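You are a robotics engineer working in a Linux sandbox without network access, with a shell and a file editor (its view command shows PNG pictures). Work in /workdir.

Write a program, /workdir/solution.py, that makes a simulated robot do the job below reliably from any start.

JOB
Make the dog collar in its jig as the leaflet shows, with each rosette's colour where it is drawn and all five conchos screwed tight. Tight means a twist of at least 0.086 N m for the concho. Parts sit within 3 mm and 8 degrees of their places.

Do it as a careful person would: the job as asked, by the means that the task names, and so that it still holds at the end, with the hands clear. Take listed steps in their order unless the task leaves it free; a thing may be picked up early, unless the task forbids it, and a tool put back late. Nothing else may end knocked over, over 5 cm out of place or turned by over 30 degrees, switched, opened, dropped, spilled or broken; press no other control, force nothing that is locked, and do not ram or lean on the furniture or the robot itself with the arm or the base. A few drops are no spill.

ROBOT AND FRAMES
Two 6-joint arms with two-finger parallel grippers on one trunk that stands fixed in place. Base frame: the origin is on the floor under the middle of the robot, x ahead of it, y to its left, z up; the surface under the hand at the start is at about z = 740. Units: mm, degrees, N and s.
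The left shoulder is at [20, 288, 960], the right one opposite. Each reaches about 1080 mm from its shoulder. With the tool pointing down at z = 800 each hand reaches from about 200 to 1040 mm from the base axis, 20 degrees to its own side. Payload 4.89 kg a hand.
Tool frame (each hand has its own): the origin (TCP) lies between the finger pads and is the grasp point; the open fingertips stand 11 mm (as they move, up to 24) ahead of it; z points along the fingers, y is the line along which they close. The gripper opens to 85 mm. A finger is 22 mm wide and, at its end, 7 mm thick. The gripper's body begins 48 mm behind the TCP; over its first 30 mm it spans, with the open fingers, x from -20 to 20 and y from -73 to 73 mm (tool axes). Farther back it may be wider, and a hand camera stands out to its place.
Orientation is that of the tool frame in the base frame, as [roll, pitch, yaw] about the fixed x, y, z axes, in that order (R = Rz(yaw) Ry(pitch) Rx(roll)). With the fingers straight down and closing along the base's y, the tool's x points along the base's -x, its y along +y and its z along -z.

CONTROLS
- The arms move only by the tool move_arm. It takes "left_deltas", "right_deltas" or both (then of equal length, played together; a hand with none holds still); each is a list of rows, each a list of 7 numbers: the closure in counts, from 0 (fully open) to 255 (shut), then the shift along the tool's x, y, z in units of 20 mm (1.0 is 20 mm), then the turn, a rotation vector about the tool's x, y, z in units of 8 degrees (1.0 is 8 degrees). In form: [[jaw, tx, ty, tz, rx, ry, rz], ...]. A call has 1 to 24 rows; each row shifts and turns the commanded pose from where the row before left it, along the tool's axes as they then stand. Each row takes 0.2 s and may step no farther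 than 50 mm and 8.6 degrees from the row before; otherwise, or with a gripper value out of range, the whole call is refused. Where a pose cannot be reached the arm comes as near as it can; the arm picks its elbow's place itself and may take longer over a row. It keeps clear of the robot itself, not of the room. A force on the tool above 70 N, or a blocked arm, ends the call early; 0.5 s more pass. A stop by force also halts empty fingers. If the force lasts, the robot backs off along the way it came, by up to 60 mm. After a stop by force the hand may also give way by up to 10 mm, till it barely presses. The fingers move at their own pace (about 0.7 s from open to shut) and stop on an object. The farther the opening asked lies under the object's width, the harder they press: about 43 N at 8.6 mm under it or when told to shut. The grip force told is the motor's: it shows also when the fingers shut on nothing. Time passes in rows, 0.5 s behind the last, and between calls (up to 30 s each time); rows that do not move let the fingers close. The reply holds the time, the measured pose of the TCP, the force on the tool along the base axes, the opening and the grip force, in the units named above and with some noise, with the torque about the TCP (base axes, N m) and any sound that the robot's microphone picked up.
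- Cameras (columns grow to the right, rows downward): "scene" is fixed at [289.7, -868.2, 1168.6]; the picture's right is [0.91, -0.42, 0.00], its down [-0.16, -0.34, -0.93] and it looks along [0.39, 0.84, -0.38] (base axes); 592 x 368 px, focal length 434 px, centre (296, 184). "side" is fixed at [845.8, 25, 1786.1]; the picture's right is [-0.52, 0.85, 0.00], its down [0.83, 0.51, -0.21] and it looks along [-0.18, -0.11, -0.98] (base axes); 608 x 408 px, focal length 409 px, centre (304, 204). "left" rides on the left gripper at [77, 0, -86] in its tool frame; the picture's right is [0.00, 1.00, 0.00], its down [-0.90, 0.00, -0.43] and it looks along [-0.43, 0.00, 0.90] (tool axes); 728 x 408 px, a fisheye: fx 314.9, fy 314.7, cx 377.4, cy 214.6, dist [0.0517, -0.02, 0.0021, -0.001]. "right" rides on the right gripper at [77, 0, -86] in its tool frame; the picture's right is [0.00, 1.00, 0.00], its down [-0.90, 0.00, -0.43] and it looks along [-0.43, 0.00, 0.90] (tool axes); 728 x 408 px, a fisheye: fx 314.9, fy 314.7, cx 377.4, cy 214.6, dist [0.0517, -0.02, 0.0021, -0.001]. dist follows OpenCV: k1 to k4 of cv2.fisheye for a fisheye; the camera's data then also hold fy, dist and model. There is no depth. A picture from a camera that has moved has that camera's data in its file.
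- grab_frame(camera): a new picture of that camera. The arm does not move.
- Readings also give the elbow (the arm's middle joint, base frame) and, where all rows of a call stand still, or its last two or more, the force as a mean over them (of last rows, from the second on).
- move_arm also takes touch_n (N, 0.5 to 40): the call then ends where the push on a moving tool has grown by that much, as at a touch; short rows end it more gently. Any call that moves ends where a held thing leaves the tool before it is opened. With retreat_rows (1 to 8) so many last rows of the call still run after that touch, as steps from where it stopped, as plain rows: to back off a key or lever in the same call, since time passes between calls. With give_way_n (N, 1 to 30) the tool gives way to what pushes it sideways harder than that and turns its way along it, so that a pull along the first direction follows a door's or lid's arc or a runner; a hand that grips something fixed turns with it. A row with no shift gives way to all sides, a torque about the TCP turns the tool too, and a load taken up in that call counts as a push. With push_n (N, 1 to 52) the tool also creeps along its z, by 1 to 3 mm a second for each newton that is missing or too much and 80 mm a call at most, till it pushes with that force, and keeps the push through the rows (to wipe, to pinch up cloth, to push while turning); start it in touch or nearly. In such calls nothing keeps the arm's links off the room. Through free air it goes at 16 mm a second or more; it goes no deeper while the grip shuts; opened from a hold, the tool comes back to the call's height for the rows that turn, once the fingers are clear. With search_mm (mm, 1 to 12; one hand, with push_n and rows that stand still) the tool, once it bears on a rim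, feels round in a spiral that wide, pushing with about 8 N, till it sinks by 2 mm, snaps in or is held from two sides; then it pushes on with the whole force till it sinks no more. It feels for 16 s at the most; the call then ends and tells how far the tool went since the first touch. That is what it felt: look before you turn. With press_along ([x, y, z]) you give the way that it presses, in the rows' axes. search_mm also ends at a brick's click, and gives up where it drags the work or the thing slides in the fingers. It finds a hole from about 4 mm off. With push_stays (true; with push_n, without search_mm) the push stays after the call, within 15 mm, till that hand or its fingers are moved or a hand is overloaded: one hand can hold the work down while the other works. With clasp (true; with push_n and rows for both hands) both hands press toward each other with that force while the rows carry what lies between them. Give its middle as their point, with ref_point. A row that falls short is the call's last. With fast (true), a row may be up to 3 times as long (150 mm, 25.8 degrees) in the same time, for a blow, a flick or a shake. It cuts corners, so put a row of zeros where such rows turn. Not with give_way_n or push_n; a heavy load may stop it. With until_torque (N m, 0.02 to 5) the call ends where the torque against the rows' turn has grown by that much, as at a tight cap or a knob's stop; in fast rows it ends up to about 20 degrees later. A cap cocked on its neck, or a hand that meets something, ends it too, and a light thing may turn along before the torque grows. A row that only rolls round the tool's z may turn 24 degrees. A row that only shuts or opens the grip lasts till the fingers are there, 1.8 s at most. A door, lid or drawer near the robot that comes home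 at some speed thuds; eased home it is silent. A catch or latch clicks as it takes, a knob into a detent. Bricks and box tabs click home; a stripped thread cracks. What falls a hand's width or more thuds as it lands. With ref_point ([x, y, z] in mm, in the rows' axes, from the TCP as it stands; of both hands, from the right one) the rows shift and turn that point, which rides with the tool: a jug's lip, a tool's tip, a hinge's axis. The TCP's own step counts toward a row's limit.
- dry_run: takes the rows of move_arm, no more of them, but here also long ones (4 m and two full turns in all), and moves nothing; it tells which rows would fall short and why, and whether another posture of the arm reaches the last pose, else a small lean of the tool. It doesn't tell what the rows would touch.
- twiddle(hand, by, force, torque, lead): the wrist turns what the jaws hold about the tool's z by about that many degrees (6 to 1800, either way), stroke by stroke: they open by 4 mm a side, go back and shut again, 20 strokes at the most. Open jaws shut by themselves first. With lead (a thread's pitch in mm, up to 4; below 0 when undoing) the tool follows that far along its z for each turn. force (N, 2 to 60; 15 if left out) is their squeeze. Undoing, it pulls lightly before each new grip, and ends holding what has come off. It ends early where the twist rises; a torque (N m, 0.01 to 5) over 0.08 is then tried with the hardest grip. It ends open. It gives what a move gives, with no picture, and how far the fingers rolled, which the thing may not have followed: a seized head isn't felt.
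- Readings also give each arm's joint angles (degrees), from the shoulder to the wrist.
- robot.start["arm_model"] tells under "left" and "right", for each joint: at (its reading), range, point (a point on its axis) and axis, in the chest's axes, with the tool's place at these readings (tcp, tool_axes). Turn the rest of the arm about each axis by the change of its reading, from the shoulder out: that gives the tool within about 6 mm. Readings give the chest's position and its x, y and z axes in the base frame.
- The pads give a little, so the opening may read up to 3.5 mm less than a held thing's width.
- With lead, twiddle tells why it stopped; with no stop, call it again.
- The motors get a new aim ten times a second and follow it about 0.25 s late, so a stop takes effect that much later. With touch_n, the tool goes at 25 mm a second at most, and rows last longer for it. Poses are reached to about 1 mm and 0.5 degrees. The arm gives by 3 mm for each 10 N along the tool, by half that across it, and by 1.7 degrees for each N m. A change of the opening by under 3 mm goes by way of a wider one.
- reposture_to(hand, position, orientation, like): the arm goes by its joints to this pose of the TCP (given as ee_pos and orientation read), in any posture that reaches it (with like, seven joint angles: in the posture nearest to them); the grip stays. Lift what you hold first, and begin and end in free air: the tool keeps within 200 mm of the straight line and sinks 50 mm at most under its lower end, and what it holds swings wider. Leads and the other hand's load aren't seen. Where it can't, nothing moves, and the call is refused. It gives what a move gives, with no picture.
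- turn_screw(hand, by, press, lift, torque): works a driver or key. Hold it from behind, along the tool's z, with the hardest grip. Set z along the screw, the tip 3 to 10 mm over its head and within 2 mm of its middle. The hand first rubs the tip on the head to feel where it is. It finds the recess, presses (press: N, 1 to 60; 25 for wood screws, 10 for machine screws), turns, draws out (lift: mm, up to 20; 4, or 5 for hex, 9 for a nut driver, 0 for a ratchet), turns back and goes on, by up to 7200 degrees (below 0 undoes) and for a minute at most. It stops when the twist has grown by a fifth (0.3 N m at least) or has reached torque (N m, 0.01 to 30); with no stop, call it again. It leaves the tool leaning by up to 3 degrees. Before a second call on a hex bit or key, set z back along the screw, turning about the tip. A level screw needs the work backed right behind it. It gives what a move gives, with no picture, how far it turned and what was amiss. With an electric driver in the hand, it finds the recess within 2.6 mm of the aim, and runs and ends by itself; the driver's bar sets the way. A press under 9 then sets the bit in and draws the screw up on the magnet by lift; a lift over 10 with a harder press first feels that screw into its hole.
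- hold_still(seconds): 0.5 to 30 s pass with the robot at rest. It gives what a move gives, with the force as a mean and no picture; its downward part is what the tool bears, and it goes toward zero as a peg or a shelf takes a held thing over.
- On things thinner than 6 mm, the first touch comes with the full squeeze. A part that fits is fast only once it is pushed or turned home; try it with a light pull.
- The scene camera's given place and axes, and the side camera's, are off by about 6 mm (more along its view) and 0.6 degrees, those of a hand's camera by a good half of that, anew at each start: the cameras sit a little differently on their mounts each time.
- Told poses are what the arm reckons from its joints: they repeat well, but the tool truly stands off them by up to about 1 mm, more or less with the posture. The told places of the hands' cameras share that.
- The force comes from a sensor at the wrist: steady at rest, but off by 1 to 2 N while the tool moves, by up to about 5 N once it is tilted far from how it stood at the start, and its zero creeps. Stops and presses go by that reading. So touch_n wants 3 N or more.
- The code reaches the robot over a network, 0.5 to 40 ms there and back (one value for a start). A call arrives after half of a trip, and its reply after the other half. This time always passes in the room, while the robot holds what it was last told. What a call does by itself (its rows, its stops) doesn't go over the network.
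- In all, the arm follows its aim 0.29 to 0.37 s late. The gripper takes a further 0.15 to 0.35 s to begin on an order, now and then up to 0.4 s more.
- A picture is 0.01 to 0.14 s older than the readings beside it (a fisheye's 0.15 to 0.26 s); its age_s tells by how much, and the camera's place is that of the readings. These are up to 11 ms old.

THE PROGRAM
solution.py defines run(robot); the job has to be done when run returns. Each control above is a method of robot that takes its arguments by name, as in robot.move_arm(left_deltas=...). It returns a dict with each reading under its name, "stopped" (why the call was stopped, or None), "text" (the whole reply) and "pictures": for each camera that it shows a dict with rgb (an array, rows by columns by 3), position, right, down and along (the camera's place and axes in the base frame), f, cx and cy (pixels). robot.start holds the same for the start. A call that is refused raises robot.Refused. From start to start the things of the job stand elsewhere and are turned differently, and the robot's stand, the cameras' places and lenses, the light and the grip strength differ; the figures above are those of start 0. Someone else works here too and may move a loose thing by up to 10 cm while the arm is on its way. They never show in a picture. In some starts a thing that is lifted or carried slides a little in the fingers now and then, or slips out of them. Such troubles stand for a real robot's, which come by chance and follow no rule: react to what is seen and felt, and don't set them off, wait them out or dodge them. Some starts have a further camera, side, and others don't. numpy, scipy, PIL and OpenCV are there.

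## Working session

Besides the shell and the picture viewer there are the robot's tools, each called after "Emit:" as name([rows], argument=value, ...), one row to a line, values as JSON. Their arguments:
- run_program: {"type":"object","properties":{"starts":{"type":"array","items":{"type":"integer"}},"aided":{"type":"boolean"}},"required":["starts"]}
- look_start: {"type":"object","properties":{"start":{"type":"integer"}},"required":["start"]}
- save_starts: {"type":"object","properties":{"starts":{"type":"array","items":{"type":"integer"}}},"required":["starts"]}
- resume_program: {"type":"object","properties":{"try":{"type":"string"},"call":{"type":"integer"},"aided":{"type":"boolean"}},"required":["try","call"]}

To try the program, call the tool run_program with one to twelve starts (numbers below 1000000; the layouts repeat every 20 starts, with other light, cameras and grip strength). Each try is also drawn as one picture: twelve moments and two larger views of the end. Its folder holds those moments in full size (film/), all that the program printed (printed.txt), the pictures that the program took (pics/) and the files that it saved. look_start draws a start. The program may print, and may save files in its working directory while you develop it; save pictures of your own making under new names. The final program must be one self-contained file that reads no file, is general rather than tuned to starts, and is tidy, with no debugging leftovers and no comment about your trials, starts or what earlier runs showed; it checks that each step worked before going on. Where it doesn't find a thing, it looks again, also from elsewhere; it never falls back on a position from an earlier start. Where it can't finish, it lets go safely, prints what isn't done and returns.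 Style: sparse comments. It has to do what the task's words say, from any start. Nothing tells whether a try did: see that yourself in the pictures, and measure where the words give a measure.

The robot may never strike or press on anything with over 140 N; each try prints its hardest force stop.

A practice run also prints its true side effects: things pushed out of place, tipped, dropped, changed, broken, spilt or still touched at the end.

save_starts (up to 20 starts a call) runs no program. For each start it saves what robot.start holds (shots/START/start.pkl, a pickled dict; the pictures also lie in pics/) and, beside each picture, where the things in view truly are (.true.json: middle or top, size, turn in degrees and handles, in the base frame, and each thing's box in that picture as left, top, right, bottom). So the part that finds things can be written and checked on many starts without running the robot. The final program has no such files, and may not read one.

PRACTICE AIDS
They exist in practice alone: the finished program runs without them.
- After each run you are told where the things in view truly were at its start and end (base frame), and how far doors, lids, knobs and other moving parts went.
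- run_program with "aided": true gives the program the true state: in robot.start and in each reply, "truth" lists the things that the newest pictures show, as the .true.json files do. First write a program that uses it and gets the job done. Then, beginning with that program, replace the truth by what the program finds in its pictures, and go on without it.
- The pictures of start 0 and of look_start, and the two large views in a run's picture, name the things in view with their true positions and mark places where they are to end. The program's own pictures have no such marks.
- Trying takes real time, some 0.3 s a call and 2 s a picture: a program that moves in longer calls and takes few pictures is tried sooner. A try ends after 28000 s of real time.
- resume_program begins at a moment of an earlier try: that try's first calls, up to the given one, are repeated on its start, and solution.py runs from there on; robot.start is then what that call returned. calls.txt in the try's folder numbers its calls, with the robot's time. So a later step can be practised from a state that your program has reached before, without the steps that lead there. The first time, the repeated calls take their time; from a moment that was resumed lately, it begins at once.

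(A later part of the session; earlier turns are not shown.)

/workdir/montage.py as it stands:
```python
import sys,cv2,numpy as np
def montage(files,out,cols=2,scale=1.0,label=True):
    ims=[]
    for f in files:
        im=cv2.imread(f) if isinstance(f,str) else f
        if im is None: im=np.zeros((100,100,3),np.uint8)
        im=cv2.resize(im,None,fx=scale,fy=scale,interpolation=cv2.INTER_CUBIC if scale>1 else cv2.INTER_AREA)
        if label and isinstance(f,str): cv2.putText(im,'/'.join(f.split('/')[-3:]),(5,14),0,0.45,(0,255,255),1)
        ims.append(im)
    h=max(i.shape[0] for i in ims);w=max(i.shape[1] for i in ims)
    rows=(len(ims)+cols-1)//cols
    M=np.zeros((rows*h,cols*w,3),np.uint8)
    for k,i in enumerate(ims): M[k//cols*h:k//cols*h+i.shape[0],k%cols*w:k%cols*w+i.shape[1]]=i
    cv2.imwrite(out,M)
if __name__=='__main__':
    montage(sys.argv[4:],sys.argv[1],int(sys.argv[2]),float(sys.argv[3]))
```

View /workdir/v/a.png

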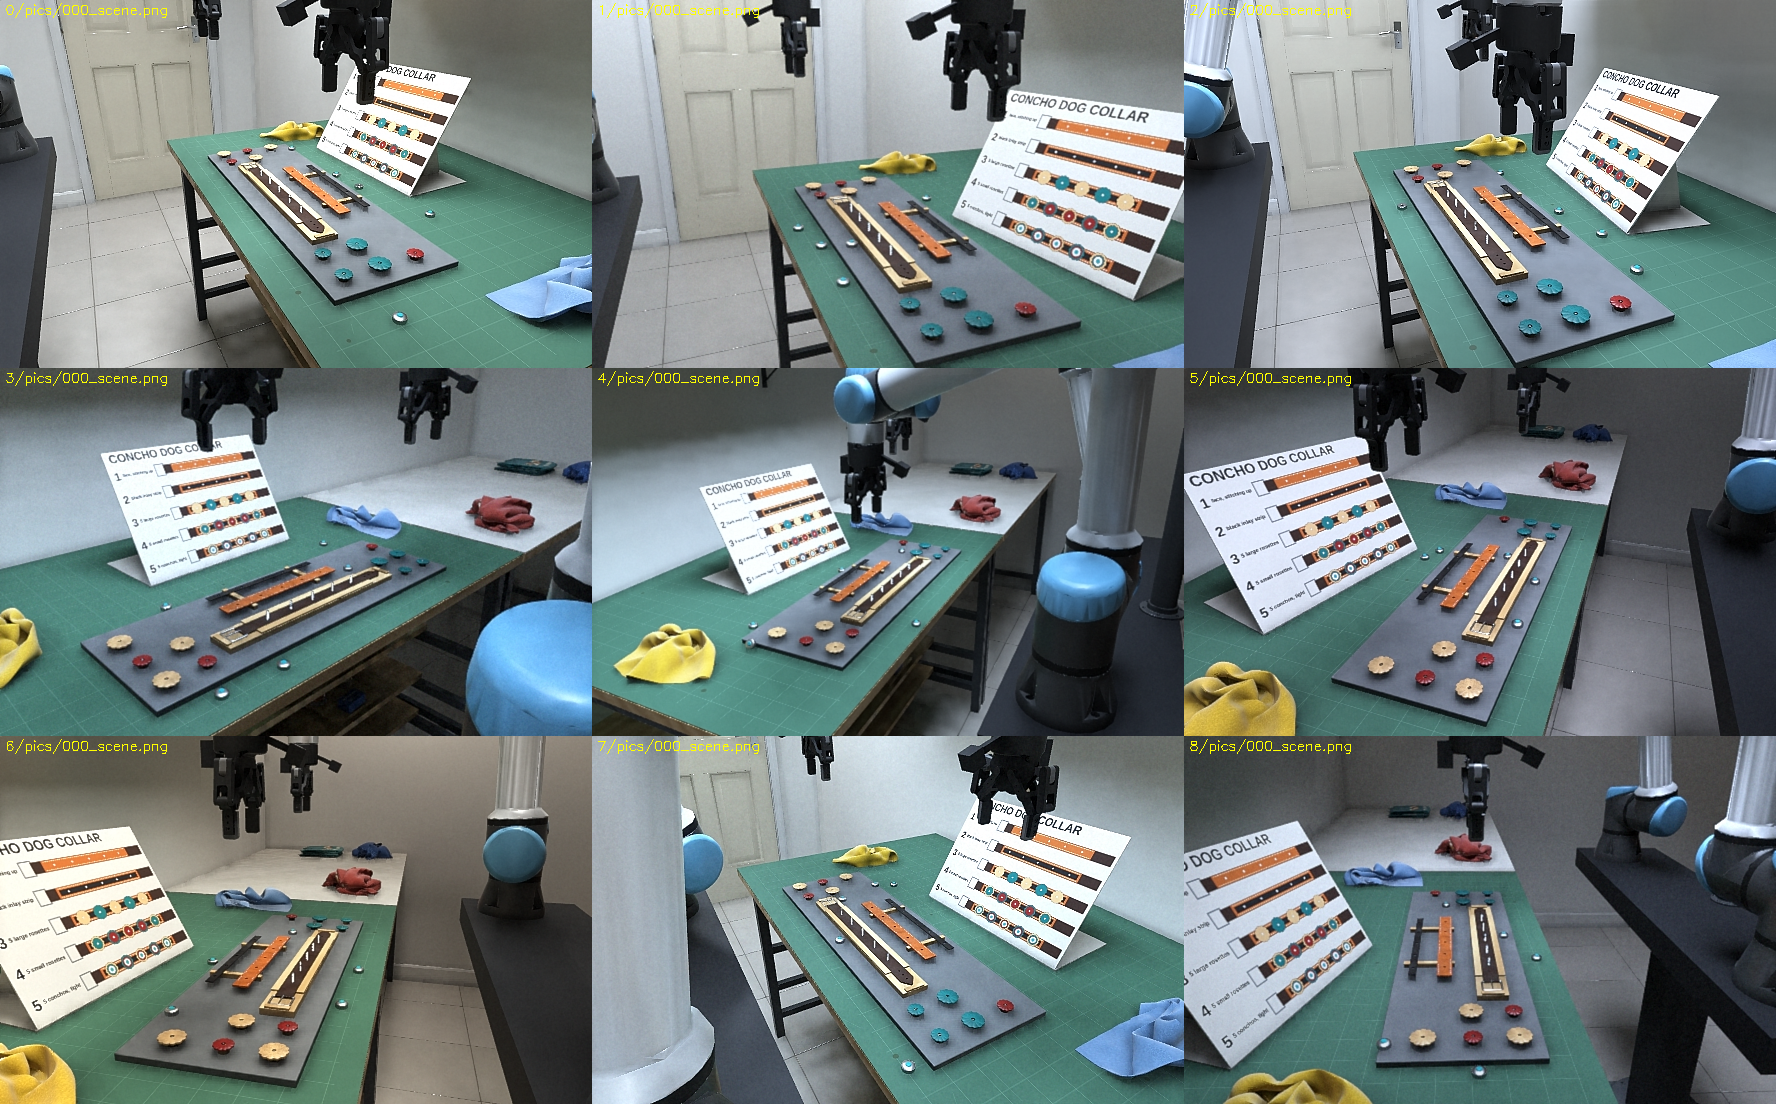

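View /workdir/v/b.png

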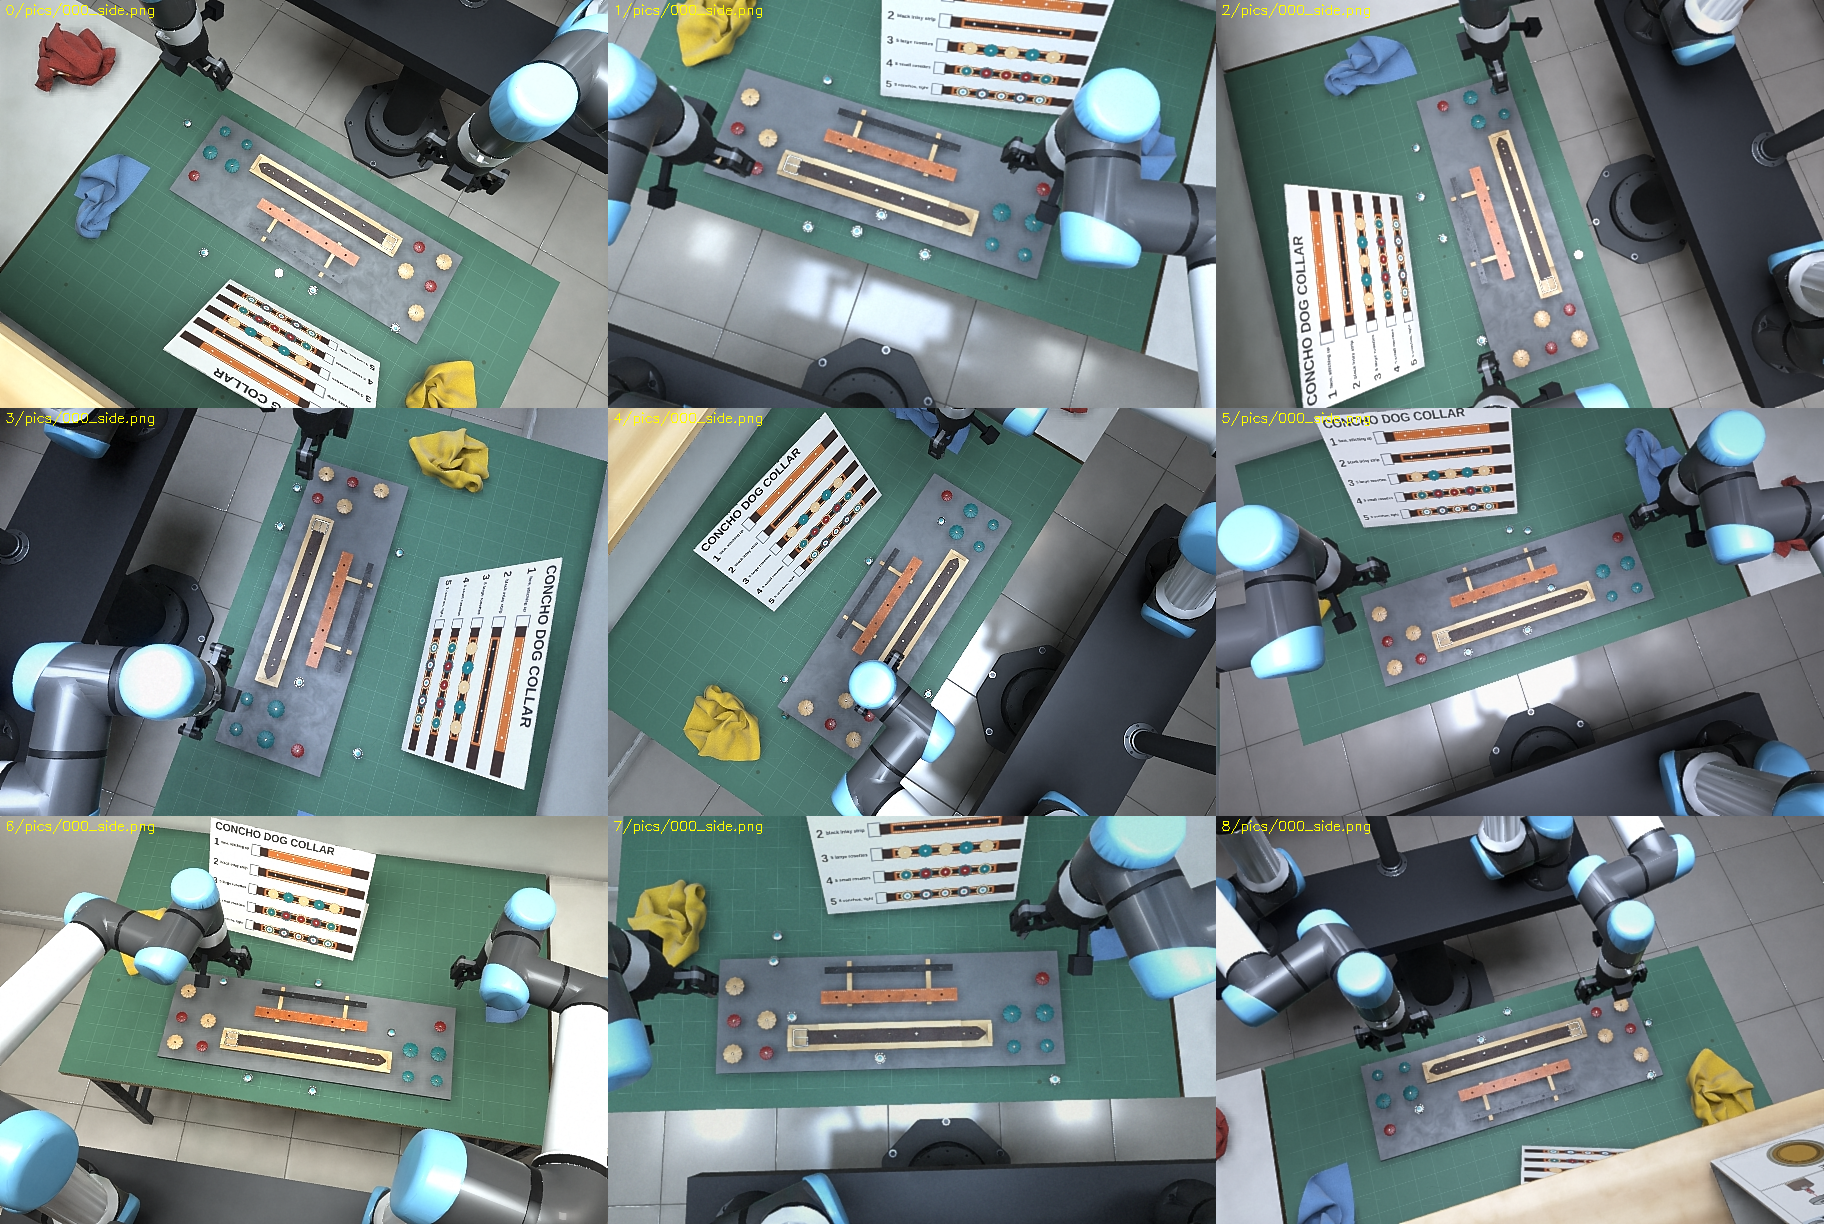

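```bash
cd /workdir; cat > base.py <<'E'
import math
import numpy as np, cv2
from scipy.spatial.transform import Rotation as Rot

def down(yaw=0.0, lean=0.0):
    # yaw 0: camera on the robot's side, closing along y. lean>0: fingers point away from the camera side
    return Rot.from_euler('z', yaw, degrees=True) * Rot.from_euler('y', -lean, degrees=True) * Rot.from_matrix(np.diag([-1.,1,-1]))

def counts(mm):
    return float(np.clip(255*(1-mm/85.0),0,255))

class Arm:
    def __init__(s, robot, side):
        s.r=robot; s.side=side; s.jaw=0; s.take(robot.start)
        if s.opening<84: s.jaw=255 if s.grip>3 else counts(s.opening)
    def take(s, rep):
        s.rep=rep
        s.p=np.array(rep[s.side+'_ee_pos'],float)
        s.R=Rot.from_euler('xyz',rep[s.side+'_orientation'],degrees=True)
        s.opening=rep[s.side+'_opening']; s.grip=rep[s.side+'_grip_force']
        s.F=np.array(rep[s.side+'_contact_force']); s.T=np.array(rep[s.side+'_ft_torque'])
        return rep
    def rows(s, way, step=45., turn=8.):
        p,R=s.p,s.R; out=[]
        for w in way:
            q,Q,jaw=np.array(w[0],float),w[1],w[2]
            st=w[3] if len(w)>3 else step
            rv=(R.inv()*Q).as_rotvec(degrees=True)
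            n=max(1,math.ceil(np.linalg.norm(q-p)/st-1e-6),math.ceil(np.linalg.norm(rv)/turn-1e-6))
            for k in range(n):
                Rk=R*Rot.from_rotvec(rv*k/n,degrees=True)
                out.append([jaw,*(Rk.inv().apply((q-p)/n)/20),*(rv/n/8)])
            p,R=q,Q
        return [[float(v) for v in r] for r in out]
    def play(s, rows, **kw):
        for i in range(0,len(rows),24):
            s.take(s.r.move_arm(**{s.side+'_deltas':rows[i:i+24]},**kw)); s.jaw=rows[i:i+24][-1][0]
            if s.rep['stopped']: break
        return s.rep
    def go(s,p=None,R=None,jaw=None,step=45.,**kw):
        return s.play(s.rows([(s.p if p is None else p,s.R if R is None else R,s.jaw if jaw is None else jaw)],step),**kw)
    def shot(s):
        return s.r.grab_frame(camera=s.side)['pictures'][s.side]
    def show(s,tag=''):
        print(tag,s.side,s.p,np.round(s.R.as_euler('xyz',degrees=True),1),'open',s.opening,'grip',s.grip,'F',s.F,'T',s.T,s.rep['stopped'],'t',s.rep['clock'])
E
cat > body.py <<'E'
def run(robot):
    L=Arm(robot,'left'); Rt=Arm(robot,'right')
    print(robot.start['truth'])
    r=L.go([650,100,1000],down(0,35)); print(r['text']); print(r.keys(), r['pictures'].keys())
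    r=L.go([760,0,950],down(0,40)); L.show(); L.shot()
    L.go([640,-45,900],down(0,0)); L.show(); L.shot()
    L.go([640,-45,810],down(0,0)); L.show(); L.shot()
    L.go([640,100,810],down(0,0)); L.show(); L.shot()
    L.go([640,-180,810],down(0,0)); L.show(); L.shot()
    L.go([740,-45,810],down(0,0)); L.show(); L.shot()
    L.go([845,-52,790],down(0,0)); L.show(); L.shot()
    L.go([837,43,790],down(0,0)); L.show(); L.shot()
    L.go([800,43,850],down(0,0)); L.show()
    L.go([675,250,810],down(0,0)); L.show(); L.shot()
    L.go([675,250,830],down(0,0));
    L.go([600,250,800],down(0,30)); L.show(); L.shot()
    L.go([600,250,900],down(0,0));
    for j in [50,100,150,180,200,220,255]:
        L.go(jaw=j); L.show(j)
    L.shot()
E
cat base.py body.py > solution.py
```

```text
(no output)
```

Emit:
run_program(starts=[0], aided=true)

```text
start 0: the program ran to its end; ended at 32 s after 32 calls; force stops 0; side effects: none; picture: runs/002_start0/film.png
truly, at the start (base frame, mm): face strap middle [720.0, -45.0, 764.0], turned -90.0 degrees; inlay strip middle [780.0, -45.0, 763.0], turned -90.0 degrees; large rosette middle [750.0, 285.0, 763.0], turned -90.0 degrees; large rosette middle [675.0, -305.0, 763.0], turned -90.0 degrees; large rosette middle [605.0, 285.0, 763.0], turned -90.0 degrees; large rosette middle [675.0, -375.0, 763.0], turned -90.0 degrees; large rosette middle [675.0, 215.0, 763.0], turned -90.0 degrees; small rosette middle [605.0, -305.0, 762.0], turned -90.0 degrees; small rosette middle [605.0, 215.0, 762.0], turned -90.0 degrees; small rosette middle [750.0, -375.0, 762.0], turned -90.0 degrees; small rosette middle [675.0, 285.0, 762.0], turned -90.0 degrees; small rosette middle [605.0, -375.0, 762.0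], turned -90.0 degrees; concho middle [837.0, 43.0, 745.0], turned 65.0 degrees; concho middle [845.0, -52.0, 745.0], turned -22.0 degrees; concho middle [808.0, 260.0, 757.0], turned 165.0 degrees; concho middle [902.0, -242.0, 745.0], turned 18.0 degrees
truly, at the end (base frame, mm): face strap middle [720.0, -45.0, 764.0], turned -90.0 degrees; inlay strip middle [780.0, -45.0, 763.0], turned -90.0 degrees; large rosette middle [750.0, 285.0, 763.0], turned -90.0 degrees; large rosette middle [675.0, -305.0, 763.0], turned -90.0 degrees; large rosette middle [605.0, 285.0, 763.0], turned -90.0 degrees; large rosette middle [675.0, -375.0, 763.0], turned -90.0 degrees; large rosette middle [675.0, 215.0, 763.0], turned -90.0 degrees; small rosette middle [605.0, -305.0, 762.0], turned -90.0 degrees; small rosette middle [605.0, 215.0, 762.0], turned -90.0 degrees; small rosette middle [750.0, -375.0, 762.0], turned -90.0 degrees; small rosette middle [675.0, 285.0, 762.0], turned -90.0 degrees; small rosette middle [605.0, -375.0, 762.0], turned -90.0 degrees; concho middle [837.0, 43.0, 745.0], turned 65.0 degrees; concho middle [845.0, -52.0, 745.0], turned -22.0 degrees; concho middle [808.0, 260.0, 757.0], turned 165.0 degrees; concho middle [902.0, -242.0, 745.0], turned 18.0 degrees
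ght_orientation', 'right_contact_force', 'right_ft_torque', 'right_opening', 'right_grip_force', 'right_joint angles', 'right_elbow', "left joints allow a turn about the tool's z of", 'chest position', 'chest axes', 'truth', 'pictures']) dict_keys([])
 left [ 7.599e+02 -5.000e-01  9.495e+02] [179.7  40.  179.6] open 85.1 grip 0.1 F [-1.7  0.7  1.1] T [-0.08 -0.12 -0.02] None t 3.2
 left [639.7 -44.9 900.3] [-179.9    0.3 -180. ] open 85.1 grip 0.1 F [0.1 0.2 0.1] T [-0.02  0.01 -0.01] None t 5.2
 left [640.6 -45.3 809.7] [ 1.8e+02 -1.0e-01  1.8e+02] open 85.1 grip 0.0 F [0.  0.  0.1] T [ 0.   -0.01  0.02] None t 6.5
 left [638.9  99.9 809.8] [-179.8    0.  -180. ] open 85.1 grip 0.0 F [ 0.1 -0.3 -0.4] T [ 0.04 -0.01  0.02] None t 8.1
 left [ 641.4 -179.7  809.3] [ 1.798e+02 -1.000e-01 -1.800e+02] open 85.1 grip 0.0 F [-0.1 -0.3  0. ] T [ 0.06 -0.02  0.  ] None t 10.2
 left [739.4 -45.2 810. ] [-1.799e+02 -1.000e-01 -1.800e+02] open 85.1 grip 0.1 F [ 0.2  0.5 -0.1] T [-0.04 -0.01  0.02] None t 11.8
 left [845.1 -51.8 789.5] [ 1.8e+02 -1.0e-01 -1.8e+02] open 85.1 grip 0.1 F [ 0.   0.  -0.4] T [-0.01 -0.04  0.  ] None t 13.3
 left [836.2  43.  790.8] [-179.9    0.  -180. ] open 85.1 grip 0.1 F [ 0.  -0.1  0. ] T [ 0.01 -0.01 -0.01] None t 14.8
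 left [800.2  42.9 849.6] [-1.8e+02  1.0e-01  1.8e+02] open 85.1 grip 0.0 F [-0.3 -0.2  0.4] T [ 0.06 -0.05  0.  ] None t 15.9
 left [674.3 249.6 810.5] [-1.799e+02  1.000e-01  1.800e+02] open 85.1 grip 0.0 F [ 0.2 -0.2 -0.4] T [0.06 0.   0.  ] None t 17.8
 left [600.7 250.5 800.2] [179.6  30.  179.9] open 85.1 grip 0.0 F [-1.5  0.2  0.7] T [ 0.   -0.16  0.02] None t 20.3
50 left [599.2 250.  900. ] [-179.9    0.  -180. ] open 68.5 grip 0.1 F [0.2 0.1 0.1] T [-0.01  0.   -0.01] None t 23.1
100 left [599.2 250.  900. ] [-179.9    0.  -180. ] open 52.5 grip 0.1 F [-0.1  0.1  0.2] T [-0.02 -0.04 -0.02] None t 24.4
150 left [599.2 250.  900. ] [-179.9    0.  -180. ] open 35.1 grip 0.1 F [-0.3  0.3  0.3] T [-0.05 -0.06 -0.01] None t 25.8
180 left [599.2 250.  900. ] [-179.9    0.  -180. ] open 25.2 grip 0.1 F [-0.3  0.2  0. ] T [-0.02 -0.05 -0.02] None t 27.1
200 left [599.2 250.  900. ] [-179.9    0.  -180. ] open 18.5 grip 0.1 F [ 0.1  0.  -0.1] T [ 0.   -0.02 -0.02] None t 29.1
220 left [599.2 250.  900. ] [-179.9    0.  -180. ] open 11.5 grip 0.1 F [-0.1  0.1 -0.2] T [-0.01 -0.03 -0.02] None t 30.4
255 left [599.2 250.  900. ] [-179.9    0.  -180. ] open 0.0 grip 30.5 F [-0.1 -0.1  0. ] T [ 0.02 -0.04 -0.02] None t 31.7
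```

```bash
cd /workdir; ls -R runs/002_start0 | head -70; cat runs/002_start0/calls.txt | cut -c1-200| head -8; cut -c1-400 runs/002_start0/printed.txt | head -30; python3 montage.py v/a.png 2 1.35 $(ls runs/002_start0/pics/*left.png | sed -n 2,7p); python3 montage.py v/b.png 2 1.35 $(ls runs/002_start0/pics/*left.png | sed -n 8,13p)
```

```text
runs/002_start0:
calls.txt
film
film.png
pics
printed.txt
solution.py

runs/002_start0/film:
00_0s.png
01_5s.png
02_5s.png
03_10s.png
04_10s.png
05_16s.png
06_16s.png
07_22s.png
08_22s.png
09_27s.png
10_27s.png
11_32s.png

runs/002_start0/pics:
000_left.json
000_left.png
000_right.json
000_right.png
000_scene.json
000_scene.png
000_side.json
000_side.png
003_left.json
003_left.png
006_left.json
006_left.png
008_left.json
008_left.png
010_left.json
010_left.png
013_left.json
013_left.png
015_left.json
015_left.png
017_left.json
017_left.png
019_left.json
019_left.png
023_left.json
023_left.png
026_left.json
026_left.png
037_left.json
037_left.png
1 1.7 s move_arm
2 3.2 s move_arm
3 3.3 s grab_frame
4 5.2 s move_arm
5 5.2 s grab_frame
6 6.5 s move_arm
7 6.6 s grab_frame
8 8.1 s move_arm
[{'name': 'face strap', 'centre': [720.0, -45.0, 764.0], 'size': [290.0, 28.0, 4.0], 'yaw': -90.0, 'tilt': 0, 'foot_top_z': [762.0, 765.0]}, {'name': 'inlay strip', 'centre': [780.0, -45.0, 763.0], 'size': [276.0, 15.0, 2.0], 'yaw': -90.0, 'tilt': 0, 'foot_top_z': [762.0, 764.0]}, {'name': 'large rosette', 'centre': [750.0, 285.0, 763.0], 'size': [40.0, 40.0, 4.0], 'yaw': -90.0, 'tilt': 0, 'foot_t
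clock: 1.7
left_ee_pos: [650.4, 100.0, 1000.4]
left_orientation: [-179.9, 34.8, -179.9]
left_contact_force: [-1.9, 0.5, 0.8]
left_ft_torque: [-0.07, -0.17, 0.03]
left_opening: 85.1
left_grip_force: 0.1
left_joint angles: [21.2, 17.7, 0.0, 106.5, 157.1, 101.9, 17.8]
left_elbow: [177.9, 366.8, 1364.9]
right_ee_pos: [599.2, -365.9, 1057.6]
right_orientation: [180.0, 0.0, 180.0]
right_contact_force: [-0.1, 0.1, 0.5]
right_ft_torque: [-0.02, 0.0, -0.01]
right_opening: 85.1
right_grip_force: 0.0
right_joint angles: [-8.6, 5.7, 0.0, 96.6, 102.3, 90.0, -8.6]
right_elbow: [103.0, -419.2, 1382.9]
left joints allow a turn about the tool's z of: [190.0, -150.0]
chest position: [0.2, -0.2, 960.1]
chest axes: [[1.0, 0.0, -0.0001], [0.0, 1.0, 0.0001], [0.0001, -0.0001, 1.0]]
dict_keys(['stopped', 'text', 'clock', 'left_ee_pos', 'left_orientation', 'left_contact_force', 'left_ft_torque', 'left_opening', 'left_grip_force', 'left_joint angles', 'left_elbow', 'right_ee_pos', 'right_orientation', 'right_contact_force', 'right_ft_torque', 'right_opening', 'right_grip_force', 'right_joint angles', 'right_elbow', "left joints allow a turn about the tool's z of", 'chest positi
 left [ 7.599e+02 -5.000e-01  9.495e+02] [179.7  40.  179.6] open 85.1 grip 0.1 F [-1.7  0.7  1.1] T [-0.08 -0.12 -0.02] None t 3.2
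 left [639.7 -44.9 900.3] [-179.9    0.3 -180. ] open 85.1 grip 0.1 F [0.1 0.2 0.1] T [-0.02  0.01 -0.01] None t 5.2
 left [640.6 -45.3 809.7] [ 1.8e+02 -1.0e-01  1.8e+02] open 85.1 grip 0.0 F [0.  0.  0.1] T [ 0.   -0.01  0.02] None t 6.5
 left [638.9  99.9 809.8] [-179.8    0.  -180. ] open 85.1 grip 0.0 F [ 0.1 -0.3 -0.4] T [ 0.04 -0.01  0.02] None t 8.1
 left [ 641.4 -179.7  809.3] [ 1.798e+02 -1.000e-01 -1.800e+02] open 85.1 grip 0.0 F [-0.1 -0.3  0. ] T [ 0.06 -0.02  0.  ] None t 10.2
 left [739.4 -45.2 810. ] [-1.799e+02 -1.000e-01 -1.800e+02] open 85.1 grip 0.1 F [ 0.2  0.5 -0.1] T [-0.04 -0.01  0.02] None t 11.8
 left [845.1 -51.8 789.5] [ 1.8e+02 -1.0e-01 -1.8e+02] open 85.1 grip 0.1 F [ 0.   0.  -0.4] T [-0.01 -0.04  0.  ] None t 13.3
 left [836.2  43.  790.8] [-179.9    0.  -180. ] open 85.1 grip 0.1 F [ 0.  -0.1  0. ] T [ 0.01 -0.01 -0.01] None t 14.8
```

View /workdir/v/a.png

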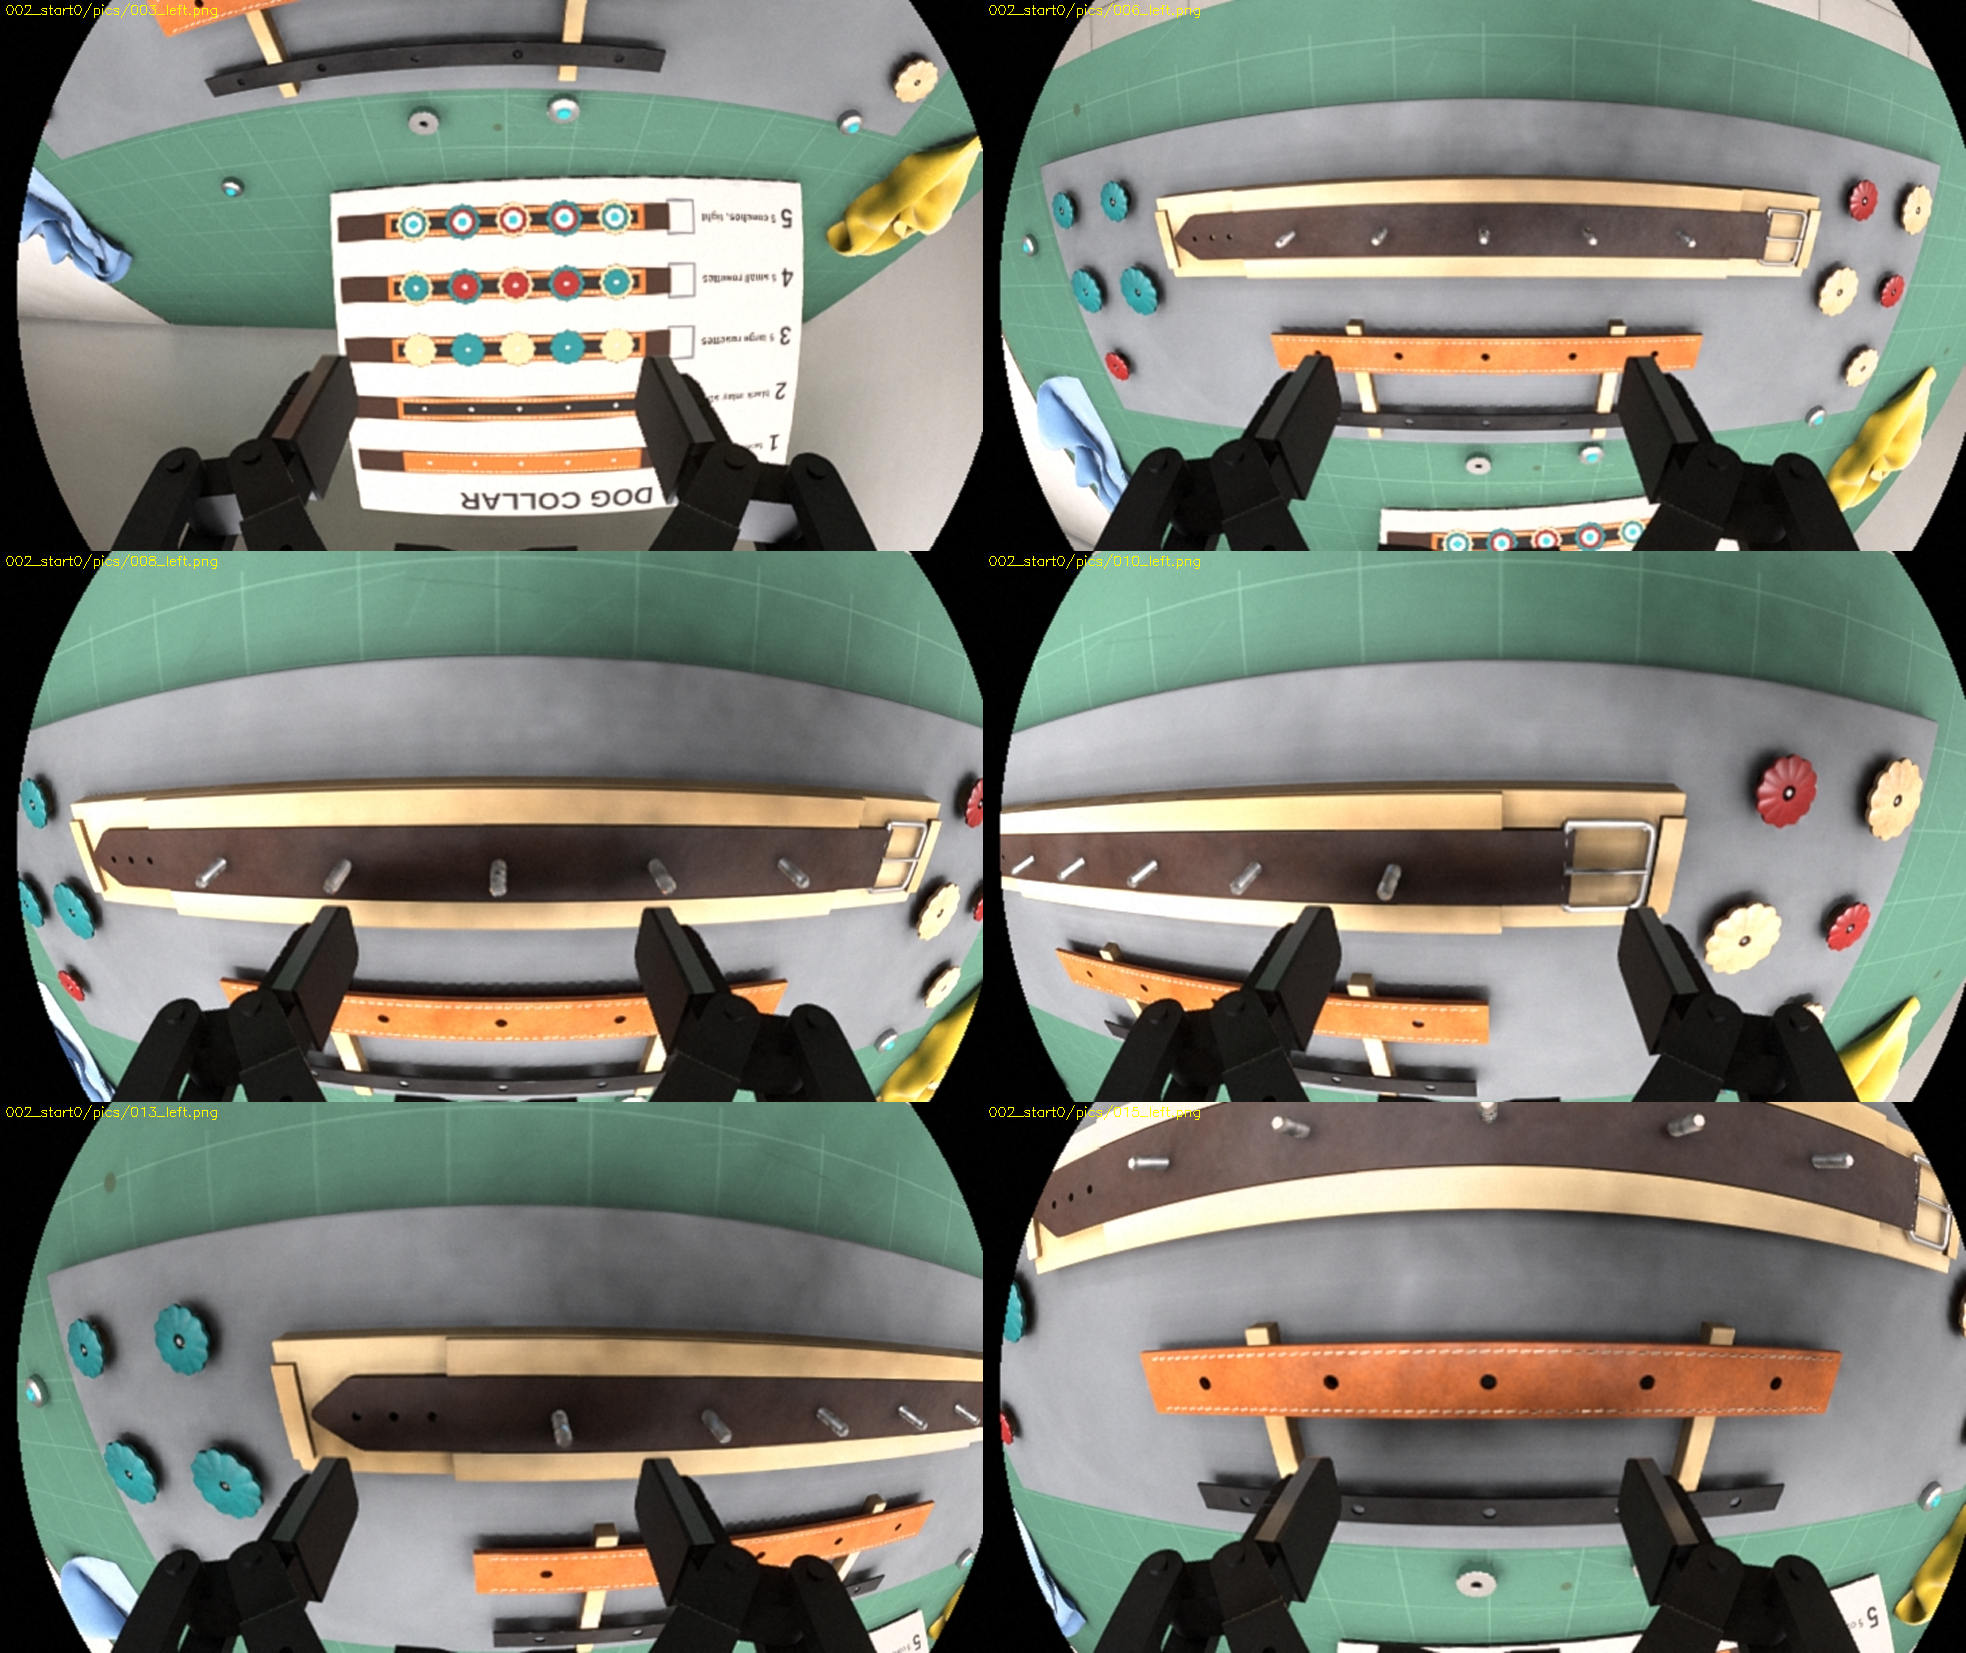

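View /workdir/v/b.png

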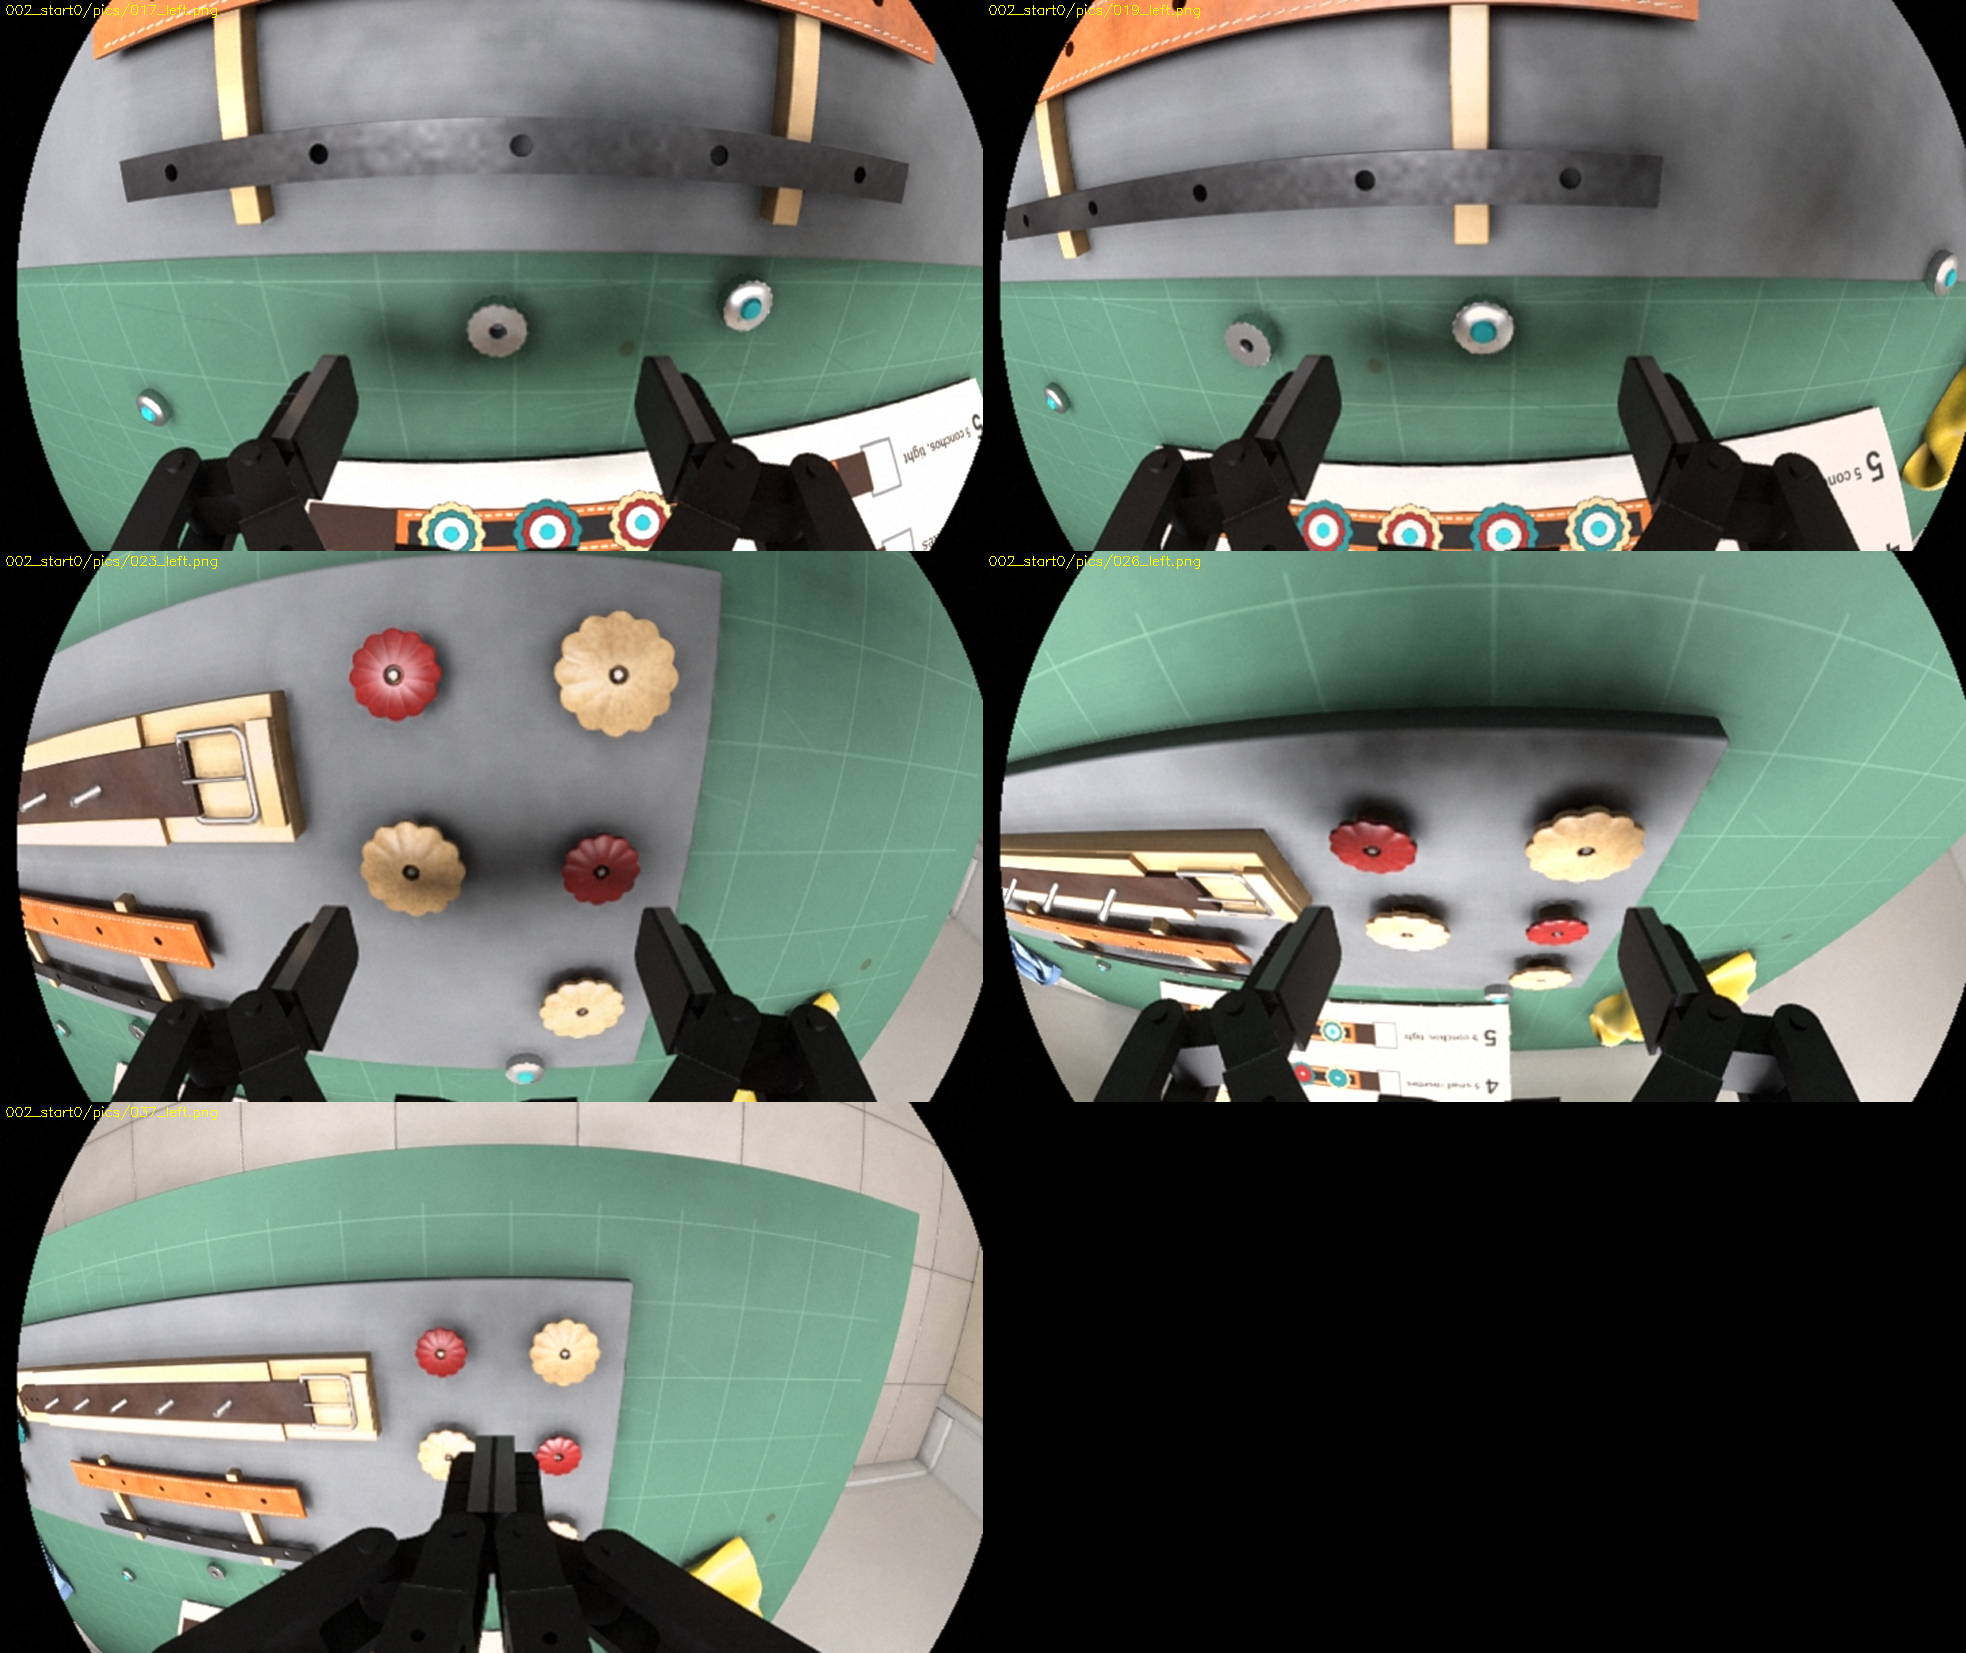

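```bash
cd /workdir; python3 montage.py v/a.png 4 0.8 shots/{9,10,11,12,13,14,15,16,17,18,19}/pics/000_scene.png;  python3 montage.py v/b.png 3 0.85 shots/{1,2,3,4,5,6,7,8,9,10,11,12}/pics/000_left.png; python3 - <<'E'
import pickle
for s in range(20):
    st=pickle.load(open(f'shots/{s}/start.pkl','rb'))
    print(s,[(c,p['rgb'].shape[:2],p['f'],p['cx'],p['cy'],p.get('fy'),p.get('dist')) for c,p in st['pictures'].items() if c in('left','right')])
E
```

```text
0 [('right', (408, 728), 314.9, 377.4, 214.6, 314.7, array([ 0.0517, -0.02  ,  0.0021, -0.001 ])), ('left', (408, 728), 314.9, 377.4, 214.6, 314.7, array([ 0.0517, -0.02  ,  0.0021, -0.001 ]))]
1 [('right', (408, 728), 314.9, 377.4, 214.6, 314.7, array([ 0.0517, -0.02  ,  0.0021, -0.001 ])), ('left', (408, 728), 314.9, 377.4, 214.6, 314.7, array([ 0.0517, -0.02  ,  0.0021, -0.001 ]))]
2 [('right', (408, 728), 314.9, 377.4, 214.6, 314.7, array([ 0.0517, -0.02  ,  0.0021, -0.001 ])), ('left', (408, 728), 314.9, 377.4, 214.6, 314.7, array([ 0.0517, -0.02  ,  0.0021, -0.001 ]))]
3 [('right', (408, 728), 314.9, 377.4, 214.6, 314.7, array([ 0.0517, -0.02  ,  0.0021, -0.001 ])), ('left', (408, 728), 314.9, 377.4, 214.6, 314.7, array([ 0.0517, -0.02  ,  0.0021, -0.001 ]))]
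4 [('right', (408, 728), 314.9, 377.4, 214.6, 314.7, array([ 0.0517, -0.02  ,  0.0021, -0.001 ])), ('left', (408, 728), 314.9, 377.4, 214.6, 314.7, array([ 0.0517, -0.02  ,  0.0021, -0.001 ]))]
5 [('right', (408, 728), 314.9, 377.4, 214.6, 314.7, array([ 0.0517, -0.02  ,  0.0021, -0.001 ])), ('left', (408, 728), 314.9, 377.4, 214.6, 314.7, array([ 0.0517, -0.02  ,  0.0021, -0.001 ]))]
6 [('right', (408, 728), 314.9, 377.4, 214.6, 314.7, array([ 0.0517, -0.02  ,  0.0021, -0.001 ])), ('left', (408, 728), 314.9, 377.4, 214.6, 314.7, array([ 0.0517, -0.02  ,  0.0021, -0.001 ]))]
7 [('right', (408, 728), 314.9, 377.4, 214.6, 314.7, array([ 0.0517, -0.02  ,  0.0021, -0.001 ])), ('left', (408, 728), 314.9, 377.4, 214.6, 314.7, array([ 0.0517, -0.02  ,  0.0021, -0.001 ]))]
8 [('right', (408, 728), 314.9, 377.4, 214.6, 314.7, array([ 0.0517, -0.02  ,  0.0021, -0.001 ])), ('left', (408, 728), 314.9, 377.4, 214.6, 314.7, array([ 0.0517, -0.02  ,  0.0021, -0.001 ]))]
9 [('right', (408, 728), 314.9, 377.4, 214.6, 314.7, array([ 0.0517, -0.02  ,  0.0021, -0.001 ])), ('left', (408, 728), 314.9, 377.4, 214.6, 314.7, array([ 0.0517, -0.02  ,  0.0021, -0.001 ]))]
10 [('right', (408, 728), 314.9, 377.4, 214.6, 314.7, array([ 0.0517, -0.02  ,  0.0021, -0.001 ])), ('left', (408, 728), 314.9, 377.4, 214.6, 314.7, array([ 0.0517, -0.02  ,  0.0021, -0.001 ]))]
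11 [('right', (408, 728), 314.9, 377.4, 214.6, 314.7, array([ 0.0517, -0.02  ,  0.0021, -0.001 ])), ('left', (408, 728), 314.9, 377.4, 214.6, 314.7, array([ 0.0517, -0.02  ,  0.0021, -0.001 ]))]
12 [('right', (408, 728), 314.9, 377.4, 214.6, 314.7, array([ 0.0517, -0.02  ,  0.0021, -0.001 ])), ('left', (408, 728), 314.9, 377.4, 214.6, 314.7, array([ 0.0517, -0.02  ,  0.0021, -0.001 ]))]
13 [('right', (408, 728), 314.9, 377.4, 214.6, 314.7, array([ 0.0517, -0.02  ,  0.0021, -0.001 ])), ('left', (408, 728), 314.9, 377.4, 214.6, 314.7, array([ 0.0517, -0.02  ,  0.0021, -0.001 ]))]
14 [('right', (408, 728), 314.9, 377.4, 214.6, 314.7, array([ 0.0517, -0.02  ,  0.0021, -0.001 ])), ('left', (408, 728), 314.9, 377.4, 214.6, 314.7, array([ 0.0517, -0.02  ,  0.0021, -0.001 ]))]
15 [('right', (408, 728), 314.9, 377.4, 214.6, 314.7, array([ 0.0517, -0.02  ,  0.0021, -0.001 ])), ('left', (408, 728), 314.9, 377.4, 214.6, 314.7, array([ 0.0517, -0.02  ,  0.0021, -0.001 ]))]
16 [('right', (408, 728), 314.9, 377.4, 214.6, 314.7, array([ 0.0517, -0.02  ,  0.0021, -0.001 ])), ('left', (408, 728), 314.9, 377.4, 214.6, 314.7, array([ 0.0517, -0.02  ,  0.0021, -0.001 ]))]
17 [('right', (408, 728), 314.9, 377.4, 214.6, 314.7, array([ 0.0517, -0.02  ,  0.0021, -0.001 ])), ('left', (408, 728), 314.9, 377.4, 214.6, 314.7, array([ 0.0517, -0.02  ,  0.0021, -0.001 ]))]
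18 [('right', (408, 728), 314.9, 377.4, 214.6, 314.7, array([ 0.0517, -0.02  ,  0.0021, -0.001 ])), ('left', (408, 728), 314.9, 377.4, 214.6, 314.7, array([ 0.0517, -0.02  ,  0.0021, -0.001 ]))]
19 [('right', (408, 728), 314.9, 377.4, 214.6, 314.7, array([ 0.0517, -0.02  ,  0.0021, -0.001 ])), ('left', (408, 728), 314.9, 377.4, 214.6, 314.7, array([ 0.0517, -0.02  ,  0.0021, -0.001 ]))]
```

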